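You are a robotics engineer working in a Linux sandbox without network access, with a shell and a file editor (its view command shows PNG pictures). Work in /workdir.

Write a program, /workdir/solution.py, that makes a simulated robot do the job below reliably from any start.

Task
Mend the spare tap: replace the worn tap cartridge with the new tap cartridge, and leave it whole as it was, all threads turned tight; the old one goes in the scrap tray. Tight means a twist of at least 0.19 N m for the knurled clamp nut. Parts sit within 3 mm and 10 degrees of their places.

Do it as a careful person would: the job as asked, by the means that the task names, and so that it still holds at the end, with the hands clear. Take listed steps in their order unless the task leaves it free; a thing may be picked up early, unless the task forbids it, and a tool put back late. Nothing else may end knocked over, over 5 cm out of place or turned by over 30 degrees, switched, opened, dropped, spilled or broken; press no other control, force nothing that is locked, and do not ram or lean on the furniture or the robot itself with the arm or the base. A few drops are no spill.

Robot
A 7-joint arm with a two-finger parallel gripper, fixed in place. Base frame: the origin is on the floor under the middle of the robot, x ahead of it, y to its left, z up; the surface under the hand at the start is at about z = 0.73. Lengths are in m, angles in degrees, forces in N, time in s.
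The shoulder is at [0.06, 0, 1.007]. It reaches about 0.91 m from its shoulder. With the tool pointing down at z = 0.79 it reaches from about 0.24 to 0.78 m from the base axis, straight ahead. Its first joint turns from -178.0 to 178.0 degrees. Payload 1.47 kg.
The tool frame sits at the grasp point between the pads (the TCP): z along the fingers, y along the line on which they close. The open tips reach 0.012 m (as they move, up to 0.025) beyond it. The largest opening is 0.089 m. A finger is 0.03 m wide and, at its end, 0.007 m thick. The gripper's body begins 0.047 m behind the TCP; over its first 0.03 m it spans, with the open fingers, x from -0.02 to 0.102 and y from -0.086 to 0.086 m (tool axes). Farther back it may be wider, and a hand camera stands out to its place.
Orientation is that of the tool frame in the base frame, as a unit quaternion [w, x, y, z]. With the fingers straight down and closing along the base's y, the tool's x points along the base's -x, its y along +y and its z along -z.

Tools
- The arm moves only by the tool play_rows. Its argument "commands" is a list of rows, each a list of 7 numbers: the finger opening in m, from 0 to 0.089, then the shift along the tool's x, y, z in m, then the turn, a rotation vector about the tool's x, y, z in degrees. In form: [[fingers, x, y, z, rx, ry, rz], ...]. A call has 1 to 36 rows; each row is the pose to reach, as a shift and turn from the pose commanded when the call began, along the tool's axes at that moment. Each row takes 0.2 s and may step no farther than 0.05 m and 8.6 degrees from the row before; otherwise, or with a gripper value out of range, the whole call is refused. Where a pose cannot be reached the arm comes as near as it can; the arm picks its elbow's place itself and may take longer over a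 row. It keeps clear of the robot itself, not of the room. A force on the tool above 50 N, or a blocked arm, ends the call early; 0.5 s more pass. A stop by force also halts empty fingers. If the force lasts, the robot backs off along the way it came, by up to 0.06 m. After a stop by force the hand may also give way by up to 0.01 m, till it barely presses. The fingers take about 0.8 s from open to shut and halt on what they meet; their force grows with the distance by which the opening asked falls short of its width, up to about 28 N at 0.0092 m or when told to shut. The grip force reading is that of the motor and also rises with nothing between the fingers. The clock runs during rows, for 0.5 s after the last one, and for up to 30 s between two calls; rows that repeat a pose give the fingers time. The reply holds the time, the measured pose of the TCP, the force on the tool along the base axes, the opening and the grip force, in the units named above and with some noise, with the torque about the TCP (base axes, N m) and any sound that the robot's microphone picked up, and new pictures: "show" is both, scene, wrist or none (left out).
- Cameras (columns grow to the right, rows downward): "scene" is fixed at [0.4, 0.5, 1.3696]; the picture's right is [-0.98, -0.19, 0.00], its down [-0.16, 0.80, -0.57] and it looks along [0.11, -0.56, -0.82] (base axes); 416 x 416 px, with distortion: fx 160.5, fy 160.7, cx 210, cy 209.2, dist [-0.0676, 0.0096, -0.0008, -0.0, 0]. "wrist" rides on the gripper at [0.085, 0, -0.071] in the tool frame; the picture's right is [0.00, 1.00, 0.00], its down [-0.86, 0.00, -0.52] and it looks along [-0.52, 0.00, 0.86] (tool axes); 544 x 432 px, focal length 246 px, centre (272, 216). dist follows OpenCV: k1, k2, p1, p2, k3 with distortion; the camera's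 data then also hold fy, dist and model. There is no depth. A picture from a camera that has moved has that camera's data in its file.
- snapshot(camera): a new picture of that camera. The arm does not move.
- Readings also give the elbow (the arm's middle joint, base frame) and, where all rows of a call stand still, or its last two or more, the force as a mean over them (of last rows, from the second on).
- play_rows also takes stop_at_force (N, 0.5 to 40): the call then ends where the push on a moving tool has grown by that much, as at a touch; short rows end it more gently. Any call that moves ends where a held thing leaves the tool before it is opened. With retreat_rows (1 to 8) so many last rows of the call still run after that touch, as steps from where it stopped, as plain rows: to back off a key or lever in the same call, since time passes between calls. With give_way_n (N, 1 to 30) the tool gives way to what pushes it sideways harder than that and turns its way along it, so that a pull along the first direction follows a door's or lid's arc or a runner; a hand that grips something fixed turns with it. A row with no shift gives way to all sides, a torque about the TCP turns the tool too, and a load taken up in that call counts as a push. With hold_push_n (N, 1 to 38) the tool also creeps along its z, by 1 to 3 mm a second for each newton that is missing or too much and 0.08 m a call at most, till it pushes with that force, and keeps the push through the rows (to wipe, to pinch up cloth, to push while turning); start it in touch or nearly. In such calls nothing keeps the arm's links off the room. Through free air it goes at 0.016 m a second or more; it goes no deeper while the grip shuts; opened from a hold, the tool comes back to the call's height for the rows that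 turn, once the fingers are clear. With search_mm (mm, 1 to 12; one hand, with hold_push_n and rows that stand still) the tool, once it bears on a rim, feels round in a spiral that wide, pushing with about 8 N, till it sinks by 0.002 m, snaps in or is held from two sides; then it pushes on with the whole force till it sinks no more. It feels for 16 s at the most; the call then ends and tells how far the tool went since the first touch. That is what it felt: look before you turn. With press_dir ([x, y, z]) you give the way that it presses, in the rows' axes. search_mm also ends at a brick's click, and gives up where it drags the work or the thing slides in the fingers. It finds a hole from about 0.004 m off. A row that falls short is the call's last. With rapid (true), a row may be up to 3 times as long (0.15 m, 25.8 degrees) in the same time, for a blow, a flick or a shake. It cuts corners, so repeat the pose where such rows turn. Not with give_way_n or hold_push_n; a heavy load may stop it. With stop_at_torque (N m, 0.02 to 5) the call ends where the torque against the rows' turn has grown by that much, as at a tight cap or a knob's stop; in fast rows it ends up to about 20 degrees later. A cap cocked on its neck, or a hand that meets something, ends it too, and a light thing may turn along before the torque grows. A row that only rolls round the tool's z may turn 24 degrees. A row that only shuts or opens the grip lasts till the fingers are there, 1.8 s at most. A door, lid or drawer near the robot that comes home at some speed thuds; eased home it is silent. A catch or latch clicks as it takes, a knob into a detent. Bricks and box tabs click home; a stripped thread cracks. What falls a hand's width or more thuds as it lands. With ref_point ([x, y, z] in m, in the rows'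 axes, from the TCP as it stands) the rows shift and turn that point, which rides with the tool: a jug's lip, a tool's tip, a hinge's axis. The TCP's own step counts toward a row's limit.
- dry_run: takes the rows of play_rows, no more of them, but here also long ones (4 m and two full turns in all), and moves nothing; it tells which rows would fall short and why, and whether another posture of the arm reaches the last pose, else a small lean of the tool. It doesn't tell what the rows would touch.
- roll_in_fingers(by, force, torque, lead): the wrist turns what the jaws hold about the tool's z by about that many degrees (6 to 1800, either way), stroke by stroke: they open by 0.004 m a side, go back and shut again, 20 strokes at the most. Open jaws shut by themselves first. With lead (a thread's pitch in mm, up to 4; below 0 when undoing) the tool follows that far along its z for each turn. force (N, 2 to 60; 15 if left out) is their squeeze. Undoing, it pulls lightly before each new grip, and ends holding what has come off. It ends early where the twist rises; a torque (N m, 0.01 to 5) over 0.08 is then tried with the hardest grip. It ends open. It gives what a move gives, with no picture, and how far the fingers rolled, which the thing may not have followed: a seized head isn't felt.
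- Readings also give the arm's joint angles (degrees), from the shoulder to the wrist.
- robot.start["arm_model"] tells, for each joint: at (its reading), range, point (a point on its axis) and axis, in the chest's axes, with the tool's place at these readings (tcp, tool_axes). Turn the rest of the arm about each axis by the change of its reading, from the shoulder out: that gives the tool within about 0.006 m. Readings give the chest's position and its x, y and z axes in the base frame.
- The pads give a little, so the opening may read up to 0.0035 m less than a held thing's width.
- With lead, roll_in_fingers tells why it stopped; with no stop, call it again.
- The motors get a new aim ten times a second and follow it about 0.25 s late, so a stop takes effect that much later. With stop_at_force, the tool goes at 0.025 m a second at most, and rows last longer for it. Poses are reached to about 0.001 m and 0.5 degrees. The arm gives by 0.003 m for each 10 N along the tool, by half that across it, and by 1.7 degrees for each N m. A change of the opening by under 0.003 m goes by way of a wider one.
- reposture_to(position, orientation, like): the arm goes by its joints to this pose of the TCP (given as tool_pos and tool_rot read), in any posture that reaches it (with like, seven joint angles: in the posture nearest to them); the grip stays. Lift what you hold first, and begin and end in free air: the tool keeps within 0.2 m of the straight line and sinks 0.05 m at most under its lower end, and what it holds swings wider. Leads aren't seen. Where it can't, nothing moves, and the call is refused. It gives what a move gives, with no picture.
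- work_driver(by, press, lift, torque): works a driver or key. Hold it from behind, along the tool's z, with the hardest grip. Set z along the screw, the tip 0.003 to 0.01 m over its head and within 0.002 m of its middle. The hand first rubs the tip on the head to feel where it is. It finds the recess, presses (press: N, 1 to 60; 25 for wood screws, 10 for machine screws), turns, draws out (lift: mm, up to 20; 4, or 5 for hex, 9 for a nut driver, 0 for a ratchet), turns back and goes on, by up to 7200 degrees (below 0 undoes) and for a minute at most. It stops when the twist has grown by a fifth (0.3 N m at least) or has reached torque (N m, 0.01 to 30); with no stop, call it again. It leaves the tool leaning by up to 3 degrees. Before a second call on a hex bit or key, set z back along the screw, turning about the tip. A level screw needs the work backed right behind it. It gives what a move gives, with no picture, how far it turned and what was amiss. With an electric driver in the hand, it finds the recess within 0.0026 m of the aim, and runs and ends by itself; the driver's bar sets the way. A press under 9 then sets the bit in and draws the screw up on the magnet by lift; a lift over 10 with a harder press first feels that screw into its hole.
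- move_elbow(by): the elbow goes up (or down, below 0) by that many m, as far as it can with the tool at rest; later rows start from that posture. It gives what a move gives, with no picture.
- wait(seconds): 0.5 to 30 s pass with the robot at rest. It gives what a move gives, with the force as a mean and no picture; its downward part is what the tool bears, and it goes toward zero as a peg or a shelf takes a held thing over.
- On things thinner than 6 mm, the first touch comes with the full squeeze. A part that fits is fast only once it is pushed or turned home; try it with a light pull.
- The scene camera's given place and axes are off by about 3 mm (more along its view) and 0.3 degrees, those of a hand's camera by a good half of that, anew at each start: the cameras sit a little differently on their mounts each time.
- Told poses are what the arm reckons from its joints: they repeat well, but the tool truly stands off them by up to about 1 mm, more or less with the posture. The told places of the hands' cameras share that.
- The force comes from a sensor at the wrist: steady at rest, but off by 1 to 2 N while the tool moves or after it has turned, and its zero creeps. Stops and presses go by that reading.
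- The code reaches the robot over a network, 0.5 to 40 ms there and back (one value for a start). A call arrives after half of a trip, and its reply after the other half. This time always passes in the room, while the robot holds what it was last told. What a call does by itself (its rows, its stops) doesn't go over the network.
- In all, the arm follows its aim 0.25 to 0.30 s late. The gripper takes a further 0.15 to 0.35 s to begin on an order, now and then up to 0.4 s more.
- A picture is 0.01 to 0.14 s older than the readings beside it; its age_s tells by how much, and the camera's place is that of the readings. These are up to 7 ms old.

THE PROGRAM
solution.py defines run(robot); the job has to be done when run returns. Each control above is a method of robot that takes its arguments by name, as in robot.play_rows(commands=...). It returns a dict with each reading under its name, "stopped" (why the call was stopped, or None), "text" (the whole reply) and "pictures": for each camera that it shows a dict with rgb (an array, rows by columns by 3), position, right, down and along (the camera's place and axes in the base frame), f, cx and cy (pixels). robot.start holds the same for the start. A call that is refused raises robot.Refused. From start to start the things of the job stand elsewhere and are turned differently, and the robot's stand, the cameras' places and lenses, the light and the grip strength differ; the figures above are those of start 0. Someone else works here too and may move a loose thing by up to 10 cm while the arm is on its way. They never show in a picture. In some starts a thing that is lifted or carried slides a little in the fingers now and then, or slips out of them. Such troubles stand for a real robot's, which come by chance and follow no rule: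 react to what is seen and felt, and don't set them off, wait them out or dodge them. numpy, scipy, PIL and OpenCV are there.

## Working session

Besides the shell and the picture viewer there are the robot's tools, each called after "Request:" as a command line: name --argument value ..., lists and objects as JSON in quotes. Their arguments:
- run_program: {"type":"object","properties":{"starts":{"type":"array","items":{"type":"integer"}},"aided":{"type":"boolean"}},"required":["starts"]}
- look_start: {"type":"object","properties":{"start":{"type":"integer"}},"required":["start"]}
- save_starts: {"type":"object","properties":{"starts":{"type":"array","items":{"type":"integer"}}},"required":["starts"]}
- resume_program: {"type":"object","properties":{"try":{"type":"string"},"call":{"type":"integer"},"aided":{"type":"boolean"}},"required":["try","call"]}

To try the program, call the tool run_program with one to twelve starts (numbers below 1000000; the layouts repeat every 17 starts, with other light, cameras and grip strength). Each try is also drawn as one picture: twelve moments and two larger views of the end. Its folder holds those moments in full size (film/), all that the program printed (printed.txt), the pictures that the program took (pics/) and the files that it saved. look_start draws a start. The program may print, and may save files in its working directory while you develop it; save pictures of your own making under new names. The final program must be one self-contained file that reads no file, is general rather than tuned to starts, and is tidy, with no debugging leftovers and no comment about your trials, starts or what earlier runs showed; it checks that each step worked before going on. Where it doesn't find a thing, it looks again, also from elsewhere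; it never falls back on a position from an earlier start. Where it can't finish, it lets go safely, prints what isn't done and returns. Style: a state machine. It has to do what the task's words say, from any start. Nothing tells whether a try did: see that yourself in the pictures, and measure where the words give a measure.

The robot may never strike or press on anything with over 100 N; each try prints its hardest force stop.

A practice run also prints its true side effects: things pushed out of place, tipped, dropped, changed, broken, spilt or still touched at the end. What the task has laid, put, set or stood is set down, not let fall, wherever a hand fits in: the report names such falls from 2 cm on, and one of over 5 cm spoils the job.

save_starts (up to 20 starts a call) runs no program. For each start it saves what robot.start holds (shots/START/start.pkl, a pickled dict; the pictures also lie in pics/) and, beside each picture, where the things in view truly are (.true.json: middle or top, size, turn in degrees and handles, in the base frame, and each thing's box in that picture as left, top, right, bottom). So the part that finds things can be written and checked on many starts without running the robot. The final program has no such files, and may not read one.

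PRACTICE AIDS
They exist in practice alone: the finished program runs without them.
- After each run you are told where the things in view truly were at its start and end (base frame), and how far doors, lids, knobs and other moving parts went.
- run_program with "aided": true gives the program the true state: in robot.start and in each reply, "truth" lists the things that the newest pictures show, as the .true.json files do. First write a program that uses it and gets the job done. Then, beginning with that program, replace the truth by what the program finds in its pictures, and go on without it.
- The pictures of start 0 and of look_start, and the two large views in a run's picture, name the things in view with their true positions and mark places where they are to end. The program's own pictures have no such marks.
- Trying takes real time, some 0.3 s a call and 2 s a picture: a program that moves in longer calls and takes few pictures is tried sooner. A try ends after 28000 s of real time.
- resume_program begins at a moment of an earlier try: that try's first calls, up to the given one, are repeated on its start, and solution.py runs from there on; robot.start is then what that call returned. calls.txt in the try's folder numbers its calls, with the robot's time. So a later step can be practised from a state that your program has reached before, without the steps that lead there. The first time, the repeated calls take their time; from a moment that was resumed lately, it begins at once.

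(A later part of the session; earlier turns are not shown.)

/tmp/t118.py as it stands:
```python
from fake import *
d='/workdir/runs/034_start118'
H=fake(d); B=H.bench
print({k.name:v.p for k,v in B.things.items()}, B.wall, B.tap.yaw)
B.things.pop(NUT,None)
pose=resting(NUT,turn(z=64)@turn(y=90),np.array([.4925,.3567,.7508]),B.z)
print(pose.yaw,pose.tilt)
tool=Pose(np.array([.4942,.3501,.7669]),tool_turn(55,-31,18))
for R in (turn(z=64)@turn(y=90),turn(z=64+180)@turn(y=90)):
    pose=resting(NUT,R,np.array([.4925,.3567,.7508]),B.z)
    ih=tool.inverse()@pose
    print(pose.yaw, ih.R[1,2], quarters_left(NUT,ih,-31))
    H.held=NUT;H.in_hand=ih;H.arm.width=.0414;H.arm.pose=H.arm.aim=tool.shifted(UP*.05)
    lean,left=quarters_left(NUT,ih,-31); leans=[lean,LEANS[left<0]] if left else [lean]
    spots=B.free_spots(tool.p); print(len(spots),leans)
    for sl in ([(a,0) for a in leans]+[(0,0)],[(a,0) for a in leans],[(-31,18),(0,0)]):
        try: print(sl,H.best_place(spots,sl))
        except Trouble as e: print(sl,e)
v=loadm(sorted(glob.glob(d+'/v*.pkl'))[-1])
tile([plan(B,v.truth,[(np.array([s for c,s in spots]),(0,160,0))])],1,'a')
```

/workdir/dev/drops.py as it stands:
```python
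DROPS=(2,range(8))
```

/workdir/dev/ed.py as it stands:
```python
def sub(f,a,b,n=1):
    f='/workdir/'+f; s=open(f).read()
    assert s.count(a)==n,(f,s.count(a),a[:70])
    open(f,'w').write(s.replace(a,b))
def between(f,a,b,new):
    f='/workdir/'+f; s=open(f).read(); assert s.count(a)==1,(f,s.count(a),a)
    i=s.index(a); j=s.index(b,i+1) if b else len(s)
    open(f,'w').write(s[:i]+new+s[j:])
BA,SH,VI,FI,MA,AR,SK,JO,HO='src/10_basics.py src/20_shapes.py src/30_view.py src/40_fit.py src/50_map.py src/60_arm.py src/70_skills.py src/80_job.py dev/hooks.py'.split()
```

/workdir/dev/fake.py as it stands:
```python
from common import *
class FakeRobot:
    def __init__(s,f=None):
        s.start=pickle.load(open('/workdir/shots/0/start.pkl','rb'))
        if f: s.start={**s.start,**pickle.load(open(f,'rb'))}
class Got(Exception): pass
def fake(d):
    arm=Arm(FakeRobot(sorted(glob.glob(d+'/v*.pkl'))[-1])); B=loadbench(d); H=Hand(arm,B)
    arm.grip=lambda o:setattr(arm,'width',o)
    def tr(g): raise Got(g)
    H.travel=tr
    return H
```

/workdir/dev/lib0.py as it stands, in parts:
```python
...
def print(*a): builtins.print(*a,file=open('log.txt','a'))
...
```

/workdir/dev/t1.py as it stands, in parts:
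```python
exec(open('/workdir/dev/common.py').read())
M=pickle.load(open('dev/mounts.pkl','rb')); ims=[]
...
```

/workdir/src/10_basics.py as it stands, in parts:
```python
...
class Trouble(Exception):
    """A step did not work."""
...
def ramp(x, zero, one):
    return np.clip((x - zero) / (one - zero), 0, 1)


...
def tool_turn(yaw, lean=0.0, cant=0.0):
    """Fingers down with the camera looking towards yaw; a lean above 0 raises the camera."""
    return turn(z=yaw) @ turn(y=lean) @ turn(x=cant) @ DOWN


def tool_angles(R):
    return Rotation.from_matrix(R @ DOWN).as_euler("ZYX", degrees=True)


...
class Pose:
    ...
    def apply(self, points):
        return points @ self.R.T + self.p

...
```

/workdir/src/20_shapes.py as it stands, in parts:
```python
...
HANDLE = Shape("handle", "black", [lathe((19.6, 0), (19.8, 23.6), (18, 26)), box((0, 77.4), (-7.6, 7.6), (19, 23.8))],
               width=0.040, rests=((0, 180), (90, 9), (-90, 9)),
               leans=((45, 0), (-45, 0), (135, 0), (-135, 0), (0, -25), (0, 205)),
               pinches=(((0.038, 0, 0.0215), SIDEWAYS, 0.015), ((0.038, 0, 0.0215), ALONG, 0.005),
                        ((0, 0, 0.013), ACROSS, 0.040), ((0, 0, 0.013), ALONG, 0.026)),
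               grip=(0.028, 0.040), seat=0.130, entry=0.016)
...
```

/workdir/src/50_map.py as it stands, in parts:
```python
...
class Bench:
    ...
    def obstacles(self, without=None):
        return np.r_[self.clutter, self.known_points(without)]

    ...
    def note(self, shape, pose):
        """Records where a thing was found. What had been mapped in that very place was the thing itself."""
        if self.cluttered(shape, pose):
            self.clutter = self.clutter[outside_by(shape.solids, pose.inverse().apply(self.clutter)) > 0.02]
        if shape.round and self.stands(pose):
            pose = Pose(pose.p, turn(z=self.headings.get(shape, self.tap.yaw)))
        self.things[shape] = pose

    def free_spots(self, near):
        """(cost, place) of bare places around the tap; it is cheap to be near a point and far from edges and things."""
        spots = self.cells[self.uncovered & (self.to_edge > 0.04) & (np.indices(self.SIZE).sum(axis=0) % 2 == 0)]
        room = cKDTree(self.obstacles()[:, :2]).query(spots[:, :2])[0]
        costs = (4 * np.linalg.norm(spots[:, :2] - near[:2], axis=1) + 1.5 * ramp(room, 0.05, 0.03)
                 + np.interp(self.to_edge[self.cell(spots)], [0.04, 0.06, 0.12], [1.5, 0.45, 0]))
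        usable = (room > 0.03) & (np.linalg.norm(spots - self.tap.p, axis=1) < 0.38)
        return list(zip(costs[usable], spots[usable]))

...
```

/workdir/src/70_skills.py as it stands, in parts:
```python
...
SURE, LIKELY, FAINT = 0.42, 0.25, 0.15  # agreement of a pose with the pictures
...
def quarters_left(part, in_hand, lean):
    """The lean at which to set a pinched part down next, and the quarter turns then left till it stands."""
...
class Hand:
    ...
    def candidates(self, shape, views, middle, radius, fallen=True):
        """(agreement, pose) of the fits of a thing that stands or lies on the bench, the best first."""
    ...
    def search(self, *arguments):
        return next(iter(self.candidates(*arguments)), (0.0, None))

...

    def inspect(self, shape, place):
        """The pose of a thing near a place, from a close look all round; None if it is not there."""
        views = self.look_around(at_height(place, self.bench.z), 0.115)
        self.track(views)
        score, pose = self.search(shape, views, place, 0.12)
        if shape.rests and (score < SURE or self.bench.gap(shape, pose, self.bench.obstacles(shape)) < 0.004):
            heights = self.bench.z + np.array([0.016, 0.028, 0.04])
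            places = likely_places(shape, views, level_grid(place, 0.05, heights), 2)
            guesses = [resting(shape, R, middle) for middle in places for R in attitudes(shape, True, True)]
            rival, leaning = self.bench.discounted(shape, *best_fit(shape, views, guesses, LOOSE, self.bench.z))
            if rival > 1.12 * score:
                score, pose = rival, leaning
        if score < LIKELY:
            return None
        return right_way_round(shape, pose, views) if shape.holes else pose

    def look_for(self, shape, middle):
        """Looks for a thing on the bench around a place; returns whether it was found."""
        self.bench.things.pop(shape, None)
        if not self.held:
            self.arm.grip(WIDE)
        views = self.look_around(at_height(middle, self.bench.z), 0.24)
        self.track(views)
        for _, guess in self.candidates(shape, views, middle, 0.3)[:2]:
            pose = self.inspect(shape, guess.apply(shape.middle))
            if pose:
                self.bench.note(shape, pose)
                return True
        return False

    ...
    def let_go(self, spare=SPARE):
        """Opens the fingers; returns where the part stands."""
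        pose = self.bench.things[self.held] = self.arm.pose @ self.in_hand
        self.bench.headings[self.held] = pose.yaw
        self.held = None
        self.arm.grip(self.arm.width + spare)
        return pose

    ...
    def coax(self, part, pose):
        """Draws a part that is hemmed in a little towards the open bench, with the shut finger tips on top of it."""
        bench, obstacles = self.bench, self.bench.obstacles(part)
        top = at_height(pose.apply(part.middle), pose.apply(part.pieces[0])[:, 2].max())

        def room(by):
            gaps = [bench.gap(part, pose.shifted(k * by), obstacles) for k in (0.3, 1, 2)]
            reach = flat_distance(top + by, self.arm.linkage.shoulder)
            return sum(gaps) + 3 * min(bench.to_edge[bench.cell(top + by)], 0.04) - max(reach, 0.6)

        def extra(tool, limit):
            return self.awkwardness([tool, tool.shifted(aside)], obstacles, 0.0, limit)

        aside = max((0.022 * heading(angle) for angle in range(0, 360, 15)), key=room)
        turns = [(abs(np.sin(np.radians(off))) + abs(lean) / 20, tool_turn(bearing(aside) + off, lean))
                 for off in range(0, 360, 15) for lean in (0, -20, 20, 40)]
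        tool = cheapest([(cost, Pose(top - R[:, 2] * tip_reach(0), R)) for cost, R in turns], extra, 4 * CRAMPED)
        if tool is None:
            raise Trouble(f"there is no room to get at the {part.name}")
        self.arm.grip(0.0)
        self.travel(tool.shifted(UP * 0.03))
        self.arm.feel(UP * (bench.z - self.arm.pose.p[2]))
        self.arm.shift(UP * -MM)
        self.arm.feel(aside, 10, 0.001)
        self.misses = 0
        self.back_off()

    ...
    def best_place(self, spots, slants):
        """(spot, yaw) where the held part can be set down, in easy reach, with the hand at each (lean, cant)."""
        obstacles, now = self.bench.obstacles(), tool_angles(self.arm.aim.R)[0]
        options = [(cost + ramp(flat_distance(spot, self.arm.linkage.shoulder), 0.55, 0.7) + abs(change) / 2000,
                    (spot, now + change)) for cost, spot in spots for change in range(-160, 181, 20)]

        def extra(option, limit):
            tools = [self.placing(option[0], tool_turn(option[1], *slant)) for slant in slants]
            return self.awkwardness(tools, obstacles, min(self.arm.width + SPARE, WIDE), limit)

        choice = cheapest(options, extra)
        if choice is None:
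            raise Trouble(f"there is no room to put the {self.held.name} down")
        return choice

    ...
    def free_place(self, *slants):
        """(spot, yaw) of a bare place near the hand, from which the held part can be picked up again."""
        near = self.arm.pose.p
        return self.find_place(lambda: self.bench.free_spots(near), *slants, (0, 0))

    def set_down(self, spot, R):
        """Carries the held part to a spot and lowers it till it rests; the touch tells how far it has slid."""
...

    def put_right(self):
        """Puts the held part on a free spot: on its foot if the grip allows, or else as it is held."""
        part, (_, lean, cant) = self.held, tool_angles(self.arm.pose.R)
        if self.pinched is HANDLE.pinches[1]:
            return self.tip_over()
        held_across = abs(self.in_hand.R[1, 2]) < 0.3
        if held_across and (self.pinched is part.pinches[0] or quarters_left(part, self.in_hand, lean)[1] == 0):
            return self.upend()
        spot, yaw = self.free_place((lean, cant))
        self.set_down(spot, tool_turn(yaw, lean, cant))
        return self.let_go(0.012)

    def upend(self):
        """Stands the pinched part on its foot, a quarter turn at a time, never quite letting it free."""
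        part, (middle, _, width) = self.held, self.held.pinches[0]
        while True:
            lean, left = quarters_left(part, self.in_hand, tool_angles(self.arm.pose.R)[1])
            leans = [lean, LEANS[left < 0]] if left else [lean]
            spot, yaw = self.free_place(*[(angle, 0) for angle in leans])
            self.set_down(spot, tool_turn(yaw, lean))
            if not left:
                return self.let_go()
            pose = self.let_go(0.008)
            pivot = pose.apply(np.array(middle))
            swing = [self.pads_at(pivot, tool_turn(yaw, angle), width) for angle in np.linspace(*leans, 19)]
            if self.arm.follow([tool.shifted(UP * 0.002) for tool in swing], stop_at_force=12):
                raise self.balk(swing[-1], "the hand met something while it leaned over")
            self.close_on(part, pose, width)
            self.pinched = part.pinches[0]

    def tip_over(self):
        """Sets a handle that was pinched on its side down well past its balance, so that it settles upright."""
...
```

View /workdir/pics/a.png

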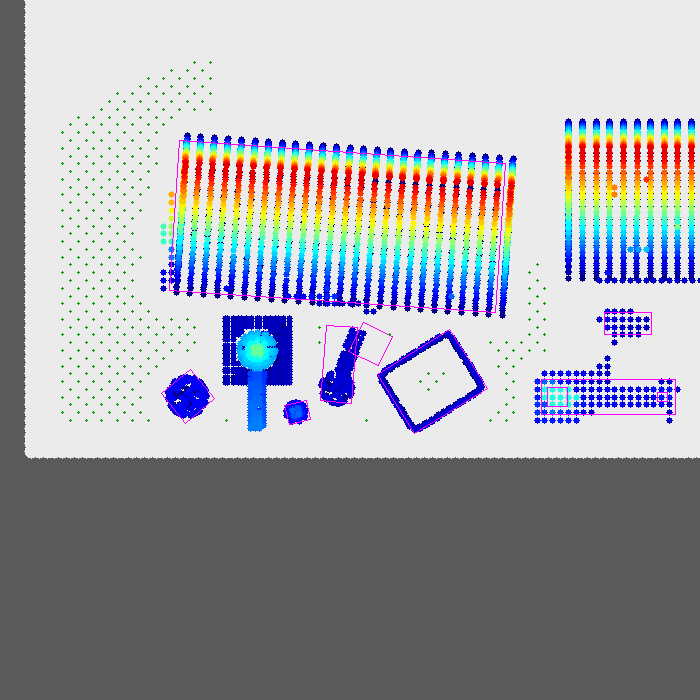

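```bash
cd /workdir; cat src/10_basics.py src/20_shapes.py; cat dev/ed.py
```

```text
"""Mend the spare tap: swap its worn cartridge for the new one and put it together again.

The job is a state machine (class Job, at the end). Before it come, in this order: the
parts' shapes, the hand camera, fitting shapes to pictures, the map of the bench, the arm,
and the skills that the states use. Lengths are in m and angles in degrees.
"""
from dataclasses import dataclass, field
from enum import Enum, auto
from functools import cached_property, lru_cache

import cv2
import numpy as np
from scipy import ndimage
from scipy.optimize import least_squares
from scipy.spatial import ConvexHull, cKDTree
from scipy.spatial.transform import Rotation

MM = 0.001
UP = np.array([0.0, 0.0, 1.0])
DOWN = np.diag([-1.0, 1.0, -1.0])
WIDE = 0.088


class Trouble(Exception):
    """A step did not work."""


class Slipped(Trouble):
    """The held part has left the fingers."""


class Lost(Trouble):
    """A thing was looked for all along the bench in vain."""


# ---------------------------------------------------------------- geometry

def ramp(x, zero, one):
    return np.clip((x - zero) / (one - zero), 0, 1)


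def wrap(angle):
    return (angle + 180.0) % 360.0 - 180.0


def heading(angle):
    return np.array([np.cos(np.radians(angle)), np.sin(np.radians(angle)), 0.0])


def bearing(v):
    return float(np.degrees(np.arctan2(v[1], v[0])))


def flat_distance(a, b):
    return float(np.hypot(a[0] - b[0], a[1] - b[1]))


def at_height(p, z):
    return np.array([p[0], p[1], z])


def turn(x=0.0, y=0.0, z=0.0):
    """The matrix of a rotation vector."""
    return cv2.Rodrigues(np.radians([x, y, z]))[0]


def turn_vector(R):
    return Rotation.from_matrix(R).as_rotvec(degrees=True)


def tool_turn(yaw, lean=0.0, cant=0.0):
    """Fingers down with the camera looking towards yaw; a lean above 0 raises the camera."""
    return turn(z=yaw) @ turn(y=lean) @ turn(x=cant) @ DOWN


def tool_angles(R):
    return Rotation.from_matrix(R @ DOWN).as_euler("ZYX", degrees=True)


@dataclass
class Pose:
    p: np.ndarray
    R: np.ndarray = field(default_factory=lambda: np.eye(3))

    def apply(self, points):
        return points @ self.R.T + self.p

    def inverse(self):
        return Pose(-self.R.T @ self.p, self.R.T)

    def shifted(self, by):
        return Pose(self.p + by, self.R)

    def __matmul__(self, other):
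        return Pose(self.apply(other.p), self.R @ other.R)

    @property
    def yaw(self):
        return bearing(self.R[:, 0])

    @property
    def tilt(self):
        return float(np.degrees(np.arccos(np.clip(self.R[2, 2], -1, 1))))


# ---------------------------------------------------------------- shapes (outlines given in mm)

def box(xs, ys, zs):
    return np.array([[x, y, z] for x in xs for y in ys for z in zs], float) * MM


def ring(radius, z, count=36):
    a = np.linspace(0, 2 * np.pi, count, endpoint=False)
    return np.stack([radius * np.cos(a), radius * np.sin(a), np.full(count, z)], axis=1) * MM


def lathe(*profile):
    return np.concatenate([ring(radius, z) for radius, z in profile])


def rounded(x, y, radius, z):
    """A level rectangle with round corners, from its half sizes."""
    return (box((radius - x, x - radius), (radius - y, y - radius), [z])[:, None] + ring(radius, 0, 16)).reshape(-1, 3)


def thinned(points, spacing):
    return points[np.unique(np.round(points / spacing), axis=0, return_index=True)[1]]


def faces(block):
    return np.unique(ConvexHull(block).equations.round(5), axis=0)


def outside_by(solids, points):
    """About how far points lie outside some convex solids, given by their faces; below 0 inside."""
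    return np.min([(planes[:, :3] @ points.T + planes[:, 3:]).max(axis=0) for planes in solids], axis=0)


@dataclass(eq=False)
class Shape:
    """A thing in its own frame: origin at its foot, z up its axis, x towards its lever, key or spout."""
    name: str
    colour: str
    pieces: list  # convex, the main one first
    width: float = 0.0
    holes: tuple = ()  # (radius, height, +1 if it faces up or -1)
    round: bool = False
    hollow: bool = False
    rests: tuple = ()  # turns about x and y in which it can lie when it has fallen
    leans: tuple = ((0, 45), (0, 135))  # and those in which it can lean on something
    grip: tuple = ()  # (height of the TCP, width) for a grip from above
    pinches: tuple = ()  # (point, closing lines, width) of the grips for when it has fallen, the main one first
    settles: float = 4.0  # from how far off upright it rocks onto its foot
    seat: float = 0.0  # height of its foot over the bench when it is fitted
    entry: float = 0.0  # how far over its seat it first meets the tap

    @cached_property
    def points(self):
        return np.concatenate(self.pieces)

    @cached_property
    def bounds(self):
        return self.points.min(axis=0), self.points.max(axis=0)

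    @cached_property
    def height(self):
        return float(self.points[:, 2].max())

    @cached_property
    def middle(self):
        return UP * self.pieces[0][:, 2].max() / 2

    @cached_property
    def solids(self):
        return [faces(piece) for piece in self.pieces]

    @cached_property
    def filling(self):
        """Points inside the pieces that have the thing's colour."""
        return np.concatenate([piece.mean(axis=0) * (1 - share) + share * piece[::len(piece) // 14 + 1]
                               for piece in self.pieces[:2] for share in (0.45, 0.8)])

    @cached_property
    def skin(self):
        """Points all over its surface, about 6 mm apart."""
        shares = np.array([(i, j, 24 - i - j) for i in range(25) for j in range(25 - i)]) / 24
        hulls = [ConvexHull(piece) for piece in self.pieces]
        walls = [hull.points[hull.simplices[abs(hull.equations[:, 2]) * self.hollow < 0.9]] for hull in hulls]
        return thinned((shares @ np.concatenate(walls)).reshape(-1, 3), 0.006)


ACROSS, ALONG, SIDEWAYS = [heading(angle) for angle in range(0, 180, 15)], [UP], [heading(90)]


def cartridge(name, colour):
    body, collar = lathe((12.3, 0), (12.3, 35.5)), lathe((8.7, 35.5), (8.7, 46))
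    stem = box((-3.9, 3.9), (-3.9, 3.9), (46, 67.7))
    return Shape(name, colour, [body, collar, stem], width=0.025, rests=((0, 90),),
                 pinches=(((0, 0, 0.025), ACROSS, 0.025), ((0, 0, 0.008), ACROSS, 0.025),
                          ((0, 0, 0.064), ACROSS, 0.009), ((0, 0, 0.034), ALONG, 0.068)),
                 settles=8, grip=(0.073, 0.008), seat=0.078, entry=0.024)


HANDLE = Shape("handle", "black", [lathe((19.6, 0), (19.8, 23.6), (18, 26)), box((0, 77.4), (-7.6, 7.6), (19, 23.8))],
               width=0.040, rests=((0, 180), (90, 9), (-90, 9)),
               leans=((45, 0), (-45, 0), (135, 0), (-135, 0), (0, -25), (0, 205)),
               pinches=(((0.038, 0, 0.0215), SIDEWAYS, 0.015), ((0.038, 0, 0.0215), ALONG, 0.005),
                        ((0, 0, 0.013), ACROSS, 0.040), ((0, 0, 0.013), ALONG, 0.026)),
               grip=(0.028, 0.040), seat=0.130, entry=0.016)
COVER = Shape("cover", "grey", [lathe((24.3, 0), (24.5, 28), (22.5, 33), (15, 36))],
              width=0.049, holes=((9.8, 35.8, 1), (21.4, 0, -1)), round=True, rests=((0, 90), (0, 180)),
              pinches=(((0, 0, 0.019), ACROSS, 0.049), ((0, 0, 0.018), ALONG, 0.036)),
              settles=32, grip=(0.030, 0.049), seat=0.088, entry=0.030)
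NUT = Shape("clamp nut", "brass", [lathe((20.8, 0), (20.9, 26.2), (20, 27))],
            width=0.042, holes=((9.3, 27, 1), (16.8, 0, -1)), round=True, rests=((0, 90), (0, 180)),
            pinches=(((0, 0, 0.019), ACROSS, 0.042), ((0, 0, 0.0135), ALONG, 0.027)),
            settles=32, grip=(0.028, 0.042), seat=0.091, entry=0.011)
WORN = cartridge("worn cartridge", "brown")
NEW = cartridge("new cartridge", "blue")
TRAY = Shape("scrap tray", "red", [np.r_[rounded(51, 41, 8, 0), rounded(53.8, 43.8, 10, 24)]], width=0.1, hollow=True)
TAP = Shape("tap", "grey", [lathe((23, 0), (23, 88), (16, 102)), box((-41, 41), (-41, 41), (0, 18)),
                            np.r_[box([20], (-9, 9), (36, 58)), box([100], (-8, 8), (54, 77))]])
LEAFLET = Shape("leaflet", "white", [np.r_[box((2, -200), (-210, 210), [0]), box((-154, -166), (-210, 210), [270])]],
                width=0.42)
LEAFLET_SLOPE = 0.577  # how far its face leans back for each metre of height
TAP_HEIGHT = HANDLE.seat + HANDLE.height
TRAY_FLOOR = 0.004
DOTS = np.array([[0, -0.0039, HANDLE.height], [0, 0.0039, HANDLE.height]])  # red and blue, on the handle
KEY = box([14.5], (-1, 1), (12, 15, 18))  # red, on the cartridge
PITCH, THREAD_TURNS = 0.0015, 4
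TIGHT = 0.19  # N m


def tip_reach(opening):
    """How far the finger tips stand beyond the TCP: they swing on arcs."""
    return float(np.sqrt(0.055 ** 2 - (opening / 2 - 0.009) ** 2) - 0.030)


def gripper_blocks(opening):
    """Convex blocks, in the tool frame, of the pads, the knuckles and the palm."""
    tip, gap = tip_reach(opening) / MM, opening / 2 / MM
    pad = np.r_[box((-15, 15), (gap, gap + 7), [tip]), box((-16, 16), (gap, gap + 16), [tip - 36])]
    joint = np.r_[box((-16, 16), (gap, gap + 17), [tip - 36]), box((-16, 16), (gap, gap + 34), [tip - 58])]
    links = np.r_[box((-16, 16), (gap, gap + 40), [tip - 60]), box((-16, 16), (10, 58), [-91])]
    palm = np.r_[box((-24, 24), (-54, 54), [-47]), box((-28, 28), (-56, 56), [-77])]
    return [block * [1, side, 1] for block in (pad, joint, links) for side in (1, -1)] + [palm]


@lru_cache(maxsize=None)
def hand_shape(opening):
    body = np.r_[box((-28, 28), (-56, 56), [-77]), box((-42, 42), (-56, 56), (-100, -150))]
    camera = np.r_[box((60, 104), (-24, 24), [-58]), box((30, 117), (-24, 24), (-78, -150))]
    wrist = lathe((46, -150), (46, -290))[::3]
    return Shape("hand", "black", gripper_blocks(opening) + [body, camera, wrist])


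def sub(f,a,b,n=1):
    f='/workdir/'+f; s=open(f).read()
    assert s.count(a)==n,(f,s.count(a),a[:70])
    open(f,'w').write(s.replace(a,b))
def between(f,a,b,new):
    f='/workdir/'+f; s=open(f).read(); assert s.count(a)==1,(f,s.count(a),a)
    i=s.index(a); j=s.index(b,i+1) if b else len(s)
    open(f,'w').write(s[:i]+new+s[j:])
BA,SH,VI,FI,MA,AR,SK,JO,HO='src/10_basics.py src/20_shapes.py src/30_view.py src/40_fit.py src/50_map.py src/60_arm.py src/70_skills.py src/80_job.py dev/hooks.py'.split()
```

```bash
cd /workdir; cat > /tmp/st.py <<'E'
import glob,re,numpy as np
for f in sorted(glob.glob('/workdir/runs/0[23][0-9]_start*/log.txt')):
    if int(f.split('/')[3][:3])<23: continue
    part=None; phase=None; far=[]; near=[]
    def flush():
        if near:
            b=max(near,key=lambda x:x[0]); fs=[x[0] for x in far if np.hypot(*(x[1]-b[1])[:2])<6]
            if b[0]<0.33: print(f.split('/')[3],part,'near %.2f'%b[0],'far %.2f'%max(fs+[0]),b[1],'err',b[2])
        near.clear()
    for l in open(f):
        if l.startswith('=='):
            flush(); m=re.match(r'== (\w+) (.*) call',l); part=m[2] if m[1]=='LOCATE' else None; phase=None
        elif l[0].isdigit():
            p='near' if 'inspect' in l else 'far' if 'look_for' in l else None
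            flush()
            if p=='far' and phase!='far': far.clear()
            phase=p
        elif part and l.strip().startswith('fit') and part in l:
            m=re.match(r'\s+fit ([-\d.]+) \D+? ([-\d.]+) ([-\d.]+) ([-\d.]+) yaw',l)
            if not m: continue
            e=re.search(r'err ([-\d.]+) ([-\d.]+) ([-\d.]+)',l)
            x=(float(m[1]),np.array([float(m[i]) for i in (2,3,4)]),None if not e else round(np.linalg.norm([float(e[i]) for i in (1,2,3)])))
            (near if phase=='near' else far).append(x)
E
python /tmp/st.py | awk '$0~/near 0\.(19|2|3)/' | head -70
```

```text
024_start52 handle near 0.19 far 0.00 [793.6 -39.1 745.4] err 1857
024_start52 handle near 0.19 far 0.00 [688.5 123.7 743.5] err 1688
024_start52 handle near 0.21 far 0.00 [793.6 -61.8 745.4] err 1877
024_start55 handle near 0.25 far 0.00 [745.2 -27.3 745. ] err 890
024_start55 handle near 0.30 far 0.00 [7.416e+02 4.000e-01 7.469e+02] err 899
024_start55 handle near 0.30 far 0.00 [ 7.424e+02 -3.000e-01  7.438e+02] err 897
024_start55 handle near 0.29 far 0.00 [742.4  -1.8 743.8] err 896
024_start55 handle near 0.25 far 0.00 [741.3  69.9 742.7] err 923
024_start55 handle near 0.30 far 0.28 [741.3  -5.  746.2] err 897
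024_start55 handle near 0.32 far 0.00 [744.7 -18.  739.8] err 888
029_start82 cover near 0.19 far 0.00 [334.8 481.8 752.5] err 919
029_start82 cover near 0.19 far 0.00 [333.6 450.2 747.8] err 935
029_start82 cover near 0.20 far 0.00 [333.7 489.  745.4] err 909
029_start85 handle near 0.31 far 0.20 [455.9 353.5 747. ] err 9
032_start52 cover near 0.24 far 0.00 [406.6 610.4 754.6] err 698
033_start95 handle near 0.22 far 0.00 [506.6 258.7 737.5] err 1081
033_start95 handle near 0.19 far 0.00 [658.5  39.4 745.2] err 1269
033_start95 handle near 0.24 far 0.27 [501.9 259.  739.7] err 1079
033_start95 handle near 0.19 far 0.00 [631.1  46.9 753.4] err 1251
033_start95 handle near 0.22 far 0.00 [507.7 258.8 740.4] err 1084
033_start96 cover near 0.30 far 0.00 [529.3 661.2 754.2] err 815
033_start96 cover near 0.23 far 0.00 [524.2 669.1 748.7] err 813
033_start96 cover near 0.29 far 0.00 [528.9 661.8 754.2] err 815
033_start96 cover near 0.30 far 0.00 [529.2 661.  754.2] err 814
033_start96 cover near 0.20 far 0.00 [520.3 664.4 754.2] err 816
033_start96 cover near 0.31 far 0.00 [531.6 663.2 751.7] err 813
033_start96 cover near 0.32 far 0.00 [560.  644.2 761.2] err 813
033_start96 cover near 0.32 far 0.00 [529.1 654.2 762.4] err 819
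033_start96 cover near 0.19 far 0.00 [521.5 664.9 754.2] err 816
033_start96 cover near 0.27 far 0.00 [562.3 655.9 748.5] err 807
033_start99 worn cartridge near 0.27 far 0.00 [489.  382.4 741.3] err None
033_start99 worn cartridge near 0.25 far 0.00 [591.5 145.2 757.9] err 24
033_start99 worn cartridge near 0.27 far 0.27 [514.3 360.  739.6] err None
033_start99 worn cartridge near 0.23 far 0.00 [511.1 319.9 756.9] err None
033_start99 worn cartridge near 0.28 far 0.00 [515.9 359.4 736.9] err None
033_start99 worn cartridge near 0.24 far 0.00 [460.  330.4 769.5] err None
033_start99 worn cartridge near 0.27 far 0.00 [513.7 360.7 740.6] err None
033_start99 worn cartridge near 0.23 far 0.00 [457.  321.1 759.3] err 209
033_start99 worn cartridge near 0.27 far 0.00 [513.5 360.7 741.2] err None
033_start99 worn cartridge near 0.23 far 0.00 [513.8 338.  736.1] err None
033_start99 worn cartridge near 0.27 far 0.00 [513.8 360.8 740.4] err None
033_start99 worn cartridge near 0.25 far 0.00 [462.5 336.1 780.6] err None
033_start99 worn cartridge near 0.26 far 0.28 [480.2 313.9 747.2] err None
033_start99 worn cartridge near 0.23 far 0.00 [518.3 351.2 768.6] err None
033_start99 worn cartridge near 0.24 far 0.00 [457.2 320.8 760.7] err None
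033_start99 worn cartridge near 0.25 far 0.00 [480.2 312.5 741.1] err None
033_start99 worn cartridge near 0.27 far 0.31 [515.4 359.7 738.1] err None
033_start99 worn cartridge near 0.23 far 0.00 [456.5 333.8 763.9] err 219
033_start99 worn cartridge near 0.28 far 0.00 [513.7 360.7 740.5] err None
033_start99 worn cartridge near 0.23 far 0.00 [584.  148.7 754.5] err 24
033_start99 worn cartridge near 0.24 far 0.00 [479.3 385.6 740.2] err None
033_start99 worn cartridge near 0.23 far 0.00 [497.6 319.9 756.5] err None
033_start99 worn cartridge near 0.24 far 0.00 [490.2 311.5 741.2] err None
033_start99 worn cartridge near 0.27 far 0.31 [515.2 359.6 738.2] err 209
033_start99 worn cartridge near 0.31 far 0.00 [592.2 146.2 762.2] err 26
033_start99 worn cartridge near 0.24 far 0.00 [458.3 334.4 773.1] err None
033_start99 worn cartridge near 0.25 far 0.00 [513.  360.8 742.3] err None
033_start99 worn cartridge near 0.24 far 0.00 [593.3 148.3 766.9] err 28
033_start99 worn cartridge near 0.24 far 0.30 [456.9 360.5 742.3] err None
033_start99 worn cartridge near 0.25 far 0.00 [458.9 318.8 761.9] err None
033_start99 worn cartridge near 0.24 far 0.00 [518.6 356.5 759.9] err None
033_start99 worn cartridge near 0.24 far 0.00 [490.1 381.7 774.2] err None
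033_start99 worn cartridge near 0.24 far 0.31 [457.  360.6 742.3] err None
033_start99 worn cartridge near 0.26 far 0.00 [589.3 147.9 759.8] err 25
033_start99 worn cartridge near 0.28 far 0.00 [513.5 360.4 740.7] err 209
034_start116 worn cartridge near 0.22 far 0.00 [499.8 388.1 758. ] err None
034_start94 new cartridge near 0.25 far 0.38 [377.7 429.8 742.1] err 2
034_start94 new cartridge near 0.24 far 0.38 [377.9 429.6 741.4] err 3
034_start94 new cartridge near 0.26 far 0.41 [377.8 430.3 742. ] err 2
034_start94 new cartridge near 0.25 far 0.41 [377.8 429.7 741.9] err 2
```

```bash
cd /workdir; cat > /tmp/e.py <<'E'
import sys; sys.path.insert(0,'/workdir/dev')
from ed import *
sub(SK,'''    def inspect(self, shape, place):
''','''    def inspect(self, shape, place, needed):
''')
sub(SK,'''        if score < LIKELY:
            return None
        return right_way_round''','''        if score < needed:
            return None
        return right_way_round''')
sub(SK,'''        for _, guess in self.candidates(shape, views, middle, 0.3)[:2]:
            pose = self.inspect(shape, guess.apply(shape.middle))
''','''        for score, guess in self.candidates(shape, views, middle, 0.3)[:2]:
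            needed = LIKELY - 0.07 * ramp(score, 0.3, SURE)  # what is plain from above may be half hidden up close
            pose = self.inspect(shape, guess.apply(shape.middle), needed)
''')
sub(BA,'''class Lost(Trouble):''','''class NoRoom(Trouble):
    """The bench is too crowded for the hand."""


class Lost(Trouble):''')
sub(BA,'from dataclasses import','from contextlib import suppress\nfrom dataclasses import')
sub(SK,'raise Trouble(f"there is no room to put','raise NoRoom(f"there is no room to put')
sub(SK,'raise Trouble(f"there is no room to get','raise NoRoom(f"there is no room to get')
between(SK,'    def put_right(self):','    def upend(self):','''    def put_right(self):
        """Puts the held part on a free spot: on its foot if the grip and the room allow, or else as it is held."""
        part, lean = self.held, tool_angles(self.arm.pose.R)[1]
        held_across = abs(self.in_hand.R[1, 2]) < 0.3
        with suppress(NoRoom):
            if self.pinched is HANDLE.pinches[1]:
                return self.tip_over()
            if held_across and (self.pinched is part.pinches[0] or quarters_left(part, self.in_hand, lean)[1] == 0):
                return self.upend()
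        slant = tool_angles(self.arm.pose.R)[1:]
        spot, yaw = self.free_place(slant)
        self.set_down(spot, tool_turn(yaw, *slant))
        return self.let_go(0.012)

''')
sub(MA,'''        room = cKDTree(self.obstacles()[:, :2]).query(spots[:, :2])[0]
''','''        taken = np.r_[self.obstacles(), [pose.p for pose in self.things.values()]]
        room = cKDTree(taken[:, :2]).query(spots[:, :2])[0]
''')
E
python /tmp/e.py; dev/py /tmp/t118.py | tail -9; awk 'length>120' src/*.py; dev/lg 034_start116 0 2000 0.3 | grep -n "==\|!!\|DROP" | tail
```

```text
326 [np.float64(-32.151477084224496), 58.0]
[(np.float64(-32.151477084224496), 0), (58.0, 0), (0, 0)] there is no room to put the clamp nut down
[(np.float64(-32.151477084224496), 0), (58.0, 0)] there is no room to put the clamp nut down
[(-31, 18), (0, 0)] (array([0.5248, 0.1311, 0.7299]), np.float64(55.000000000000014))
-116.00000000000001 0.008418032018949551 (np.float64(25.848522915775504), 0)
326 [np.float64(25.848522915775504)]
[(np.float64(25.848522915775504), 0), (0, 0)] (array([0.4848, 0.1911, 0.7299]), np.float64(115.00000000000001))
[(np.float64(25.848522915775504), 0)] (array([0.5248, 0.1311, 0.7299]), np.float64(-64.99999999999999))
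[(-31, 18), (0, 0)] (array([0.5248, 0.1311, 0.7299]), np.float64(55.000000000000014))
205:== GRIP_ON_TAP worn cartridge call 209 cpu 54
210:== PULL_OFF worn cartridge call 213 cpu 54
213:== SCRAP worn cartridge call 215 cpu 54
214:      DROP
216:!! Slipped it slipped out of the fingers
217:== RECOVER worn cartridge call 218 cpu 54
220:== LOCATE worn cartridge call 220 cpu 54
257:== STAND_UP worn cartridge call 246 cpu 71
265:== LOCATE worn cartridge call 253 cpu 73
336:!! Lost the worn cartridge is nowhere to be seen
```

```bash
cd /workdir; dev/lg 034_start116 215 275 0.25 | grep -v "handle\|cover\|clamp\|new cart"
```

```text
215 pull_off/back_off t443 483.2 349.7 928.8 a 180 -0 -0 F 0.5 0.0 -0.1 T 0.0 w7.9 J 24 101 -8 61 45
== SCRAP worn cartridge call 215 cpu 54
      DROP
218 scrap/find_place/travel t449 519.7 256.9 866.5 a 180 -0 -0 F -0.1 0.1 0.2 T 0.0 w0.0 J 20 112 -8 50 35
!! Slipped it slipped out of the fingers
== RECOVER worn cartridge call 218 cpu 54
== LOCATE worn cartridge call 220 cpu 54
221 locate/look_for/grip t455 519.5 257.2 877.0 a 180 0 -0 F 0.0 0.1 -0.2 T 0.0 w87.7 J 20 111 -7 52 34
222 locate/look_for/look_around/travel t458 520.0 256.3 970.0 a 89 -0 -0 F -0.2 1.2 0.0 T 0.01 w87.7 J 10 103 -2 65 121
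224 locate/look_for/look_around/travel t463 519.5 256.7 969.9 a -151 0 -0 F 0.3 -0.2 -0.1 T 0.0 w87.7 J 19 103 -3 66 2
226 locate/look_for/look_around/travel t468 519.0 256.5 969.5 a -31 0 -0 F -1.6 3.2 -0.6 T 0.02 w87.7 J 33 103 -7 66 -114
      fit 0.50 scrap tray 600.8 52.8 741.7 yaw -11 tilt 0 | err -2.2 -0.2 -0.3 yaw 179 tt 0 free 3 0.1s
      fit 0.30 worn cartridge 553.5 258.5 763.6 yaw 56 tilt 0 | err -4.5 -1.5 0.6 yaw -117 tt 45 free 3 1.0s
      fit 0.27 worn cartridge 565.2 256.5 742.0 yaw -4 tilt 90 | err 7.2 -3.5 -21.0 yaw -177 tt 45 free 3 1.1s
228 locate/travel t476 484.2 349.8 956.2 a -140 0 -0 F -0.1 0.3 -0.2 T 0.0 w87.7 J 23 98 -7 65 4
229 locate/top_on_tap/grip t478 484.1 349.8 956.2 a -140 0 -0 F 0.0 0.4 0.0 T 0.01 w0.0 J 23 98 -7 65 4
230 locate/top_on_tap/feel t480 484.0 350.3 935.2 a -140 -0 -0 F 0.3 -0.4 0.3 T 0.01 w0.0 J 23 100 -7 62 5
231 locate/top_on_tap/feel t488 484.5 350.2 900.0 a -140 0 -0 F -0.5 -0.1 -0.2 T 0.0 w0.0 J 23 103 -9 57 6
232 locate/top_on_tap/feel t492 484.5 350.2 880.3 a -140 0 -0 F 0.0 0.3 0.1 T 0.0 w0.0 J 22 105 -9 54 6
233 locate/back_off t493 484.3 350.2 890.9 a -140 0 -0 F -0.1 -0.2 -0.1 T 0.0 w0.0 J 22 104 -9 56 6
234 locate/look_along_bench/<genexpr>/look_for/grip t495 484.3 350.2 890.9 a -140 0 -0 F -0.2 -0.2 -0.2 T 0.0 w87.7 J 22 104 -9 56 6
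235 locate/look_along_bench/<genexpr>/look_for/look_around/travel t500 462.8 200.0 969.4 a 86 -0 0 F -0.4 1.6 -0.6 T 0.01 w87.7 J 8 120 0 62 119
237 locate/look_along_bench/<genexpr>/look_for/look_around/travel t505 462.9 199.7 969.2 a -154 0 -0 F 0.2 0.1 -0.1 T -0.01 w87.7 J 5 120 0 63 0
239 locate/look_along_bench/<genexpr>/look_for/look_around/travel t509 462.8 200.4 969.3 a -34 -0 0 F -1.5 3.3 -1.0 T 0.01 w87.7 J 2 121 0 62 -120
      fit 0.54 scrap tray 598.8 53.9 741.7 yaw -10 tilt 0 | err -4.2 0.9 -0.3 yaw 180 tt 0 free 3 0.1s
      fit 0.30 worn cartridge 564.8 260.6 742.0 yaw 4 tilt 90 | err 6.8 0.6 -21.0 yaw -169 tt 45 free 3 0.8s
      fit 0.31 worn cartridge 564.8 260.6 742.0 yaw 4 tilt 90 | err 6.8 0.6 -21.0 yaw -169 tt 45 free 3 0.9s
      fit 0.25 worn cartridge 412.7 -26.8 763.6 yaw -41 tilt 0 | err -145.3 -286.8 0.6 yaw 146 tt 45 free 3 0.5s
241 locate/look_along_bench/<genexpr>/look_for/inspect/look_around/travel t516 549.2 259.4 864.9 a -32 0 0 F -1.2 3.6 -0.7 T 0.01 w87.7 J 4 105 -1 52 -119
243 locate/look_along_bench/<genexpr>/look_for/inspect/look_around/travel t520 548.7 259.4 904.9 a -152 0 0 F -0.1 -0.2 0.0 T -0.01 w87.7 J -13 102 5 58 -3
245 locate/look_along_bench/<genexpr>/look_for/inspect/look_around/travel t525 549.0 259.2 905.0 a 88 -0 -0 F -0.5 1.4 -0.4 T 0.0 w87.7 J -30 102 12 58 111
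      fit 0.32 scrap tray 600.9 52.6 741.7 yaw -10 tilt 0 | err -2.1 -0.4 -0.3 yaw 180 tt 0 free 3 0.0s
      fit 0.28 scrap tray 552.3 42.3 741.7 yaw -67 tilt 0 | err -50.7 -10.7 -0.3 yaw 123 tt 0 free 3 0.2s
      fit 0.56 worn cartridge 557.7 259.4 761.6 yaw -21 tilt 44 | err -0.3 -0.6 -1.4 yaw 166 tt 45 free 6 3.1s
== STAND_UP worn cartridge call 246 cpu 71
247 stand_up/coax/grip t537 548.9 259.2 905.1 a 88 -0 -0 F -1.0 1.6 -0.3 T -0.01 w0.0 J -30 102 12 58 111
248 stand_up/coax/travel t543 546.7 258.6 835.3 a -103 0 -0 F 0.0 0.7 -0.6 T 0.0 w0.0 J -4 107 3 48 -51
249 stand_up/coax/travel t544 546.7 259.2 825.5 a -90 0 -0 F -0.6 1.6 -0.3 T 0.0 w0.0 J -2 108 1 46 -63
250 stand_up/coax/feel t548 546.9 259.1 795.3 a -90 0 -0 F -0.4 -0.4 0.7 T -0.01 w0.0 J -1 108 1 42 -63 row 17: TOUCH
251 stand_up/coax t549 547.1 259.2 795.4 a -90 0 0 F -0.7 -0.8 2.3 T 0.0 w0.0 J -1 108 1 42 -63
252 stand_up/coax/feel t554 525.6 252.9 794.2 a -90 0 -0 F -0.2 0.5 -0.5 T 0.0 w0.0 J -1 114 1 40 -62
253 stand_up/coax/back_off t556 525.6 252.8 814.4 a -90 0 0 F 0.0 -0.7 0.3 T -0.01 w0.0 J -1 113 1 43 -62
== LOCATE worn cartridge call 253 cpu 73
254 locate/look_for/grip t558 525.6 252.8 814.2 a -90 0 0 F 0.2 -0.4 -0.1 T -0.01 w87.7 J -1 113 1 43 -62
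255 locate/look_for/look_around/travel t561 533.8 258.0 969.8 a -31 -0 0 F -0.9 1.7 -0.2 T 0.0 w87.7 J 5 100 -1 66 -119
257 locate/look_for/look_around/travel t566 534.0 257.8 969.7 a -152 -0 0 F 0.3 -1.5 0.4 T 0.0 w87.7 J -3 99 0 67 0
259 locate/look_for/look_around/travel t570 533.9 258.0 969.5 a 89 0 -0 F -0.1 -0.5 0.2 T -0.01 w87.7 J -16 100 3 66 117
      fit 0.51 scrap tray 600.9 53.3 741.7 yaw -10 tilt 0 | err -2.1 0.3 -0.3 yaw 180 tt 0 free 3 0.1s
      fit 0.27 worn cartridge 564.2 256.5 742.0 yaw -5 tilt 90 | err 6.2 -3.5 -21.0 yaw -177 tt 46 free 3 0.9s
      fit 0.33 worn cartridge 767.3 115.1 742.0 yaw 133 tilt 90 | err 209.3 -144.9 -21.0 yaw -39 tt 46 free 3 0.4s
261 locate/look_for/inspect/look_around/travel t577 681.4 101.0 995.6 a 68 0 -0 F -0.2 0.6 0.4 T -0.01 w87.7 J -23 67 12 80 114
263 locate/look_for/inspect/look_around/travel t582 646.4 101.2 1005.1 a -172 0 0 F 0.5 -1.7 0.4 T -0.01 w87.7 J -4 78 1 77 0
265 locate/look_for/inspect/look_around/travel t587 689.5 101.2 1045.2 a -52 -0 -0 F -0.7 1.1 -0.1 T 0.0 w87.7 J 10 51 -6 91 -116
      fit 0.55 scrap tray 601.7 52.7 741.7 yaw -10 tilt 0 | err -1.3 -0.3 -0.3 yaw 180 tt 0 free 3 0.1s
267 locate/travel t598 482.8 349.9 955.6 a -140 -0 0 F 0.0 -1.2 0.1 T -0.01 w87.7 J 9 99 -3 65 2
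268 locate/top_on_tap/grip t599 482.9 349.8 955.4 a -140 -0 0 F 0.0 -1.5 0.4 T -0.01 w0.0 J 9 99 -3 65 2
269 locate/top_on_tap/feel t601 483.3 350.0 933.9 a -140 -0 0 F 0.5 0.1 0.1 T 0.0 w0.0 J 9 101 -3 62 2
270 locate/top_on_tap/feel t609 483.4 350.1 899.3 a -140 -0 0 F 0.0 -0.2 -0.3 T -0.01 w0.0 J 9 104 -4 57 2
271 locate/top_on_tap/feel t614 483.5 349.9 879.8 a -140 -0 0 F -0.4 0.4 0.4 T 0.0 w0.0 J 9 105 -4 54 3
272 locate/back_off t615 483.0 349.8 889.7 a -140 -0 0 F 0.2 -0.4 -0.1 T -0.01 w0.0 J 9 105 -4 55 2
273 locate/look_along_bench/<genexpr>/look_for/grip t616 482.5 349.7 889.4 a -140 0 1 F 0.2 -0.2 -0.1 T 0.0 w88.4 J 9 105 -4 55 3
274 locate/look_along_bench/<genexpr>/look_for/look_around/travel t621 462.4 199.5 969.5 a 86 0 -0 F 0.0 1.1 -0.2 T -0.01 w88.4 J -3 121 0 62 120
```

```bash
cd /workdir; cat > /tmp/e.py <<'E'
import sys; sys.path.insert(0,'/workdir/dev')
from ed import *
between(SK,'        for score, guess in self.candidates(shape, views, middle, 0.3)[:2]:','            if pose:\n                self.bench.note(shape, pose)','''        leads = [(guess.apply(shape.middle), LIKELY - 0.07 * ramp(score, 0.3, SURE))
                 for score, guess in self.candidates(shape, views, middle, 0.3)[:2]]
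        for place, needed in leads + [(middle, SURE)]:  # the plainer it was from above, the less is needed up close
            pose = self.inspect(shape, place, needed)
''')
E
python /tmp/e.py; awk 'length>120' src/*.py; cat /tmp/short.py; dev/build dev/hooks.py dev/drops.py /tmp/short.py
```

```text
_at=Job.after_trouble
Job.after_trouble=lambda s,st,t: State.END if isinstance(t,Lost) or SPY.n>700 else _at(s,st,t)
```

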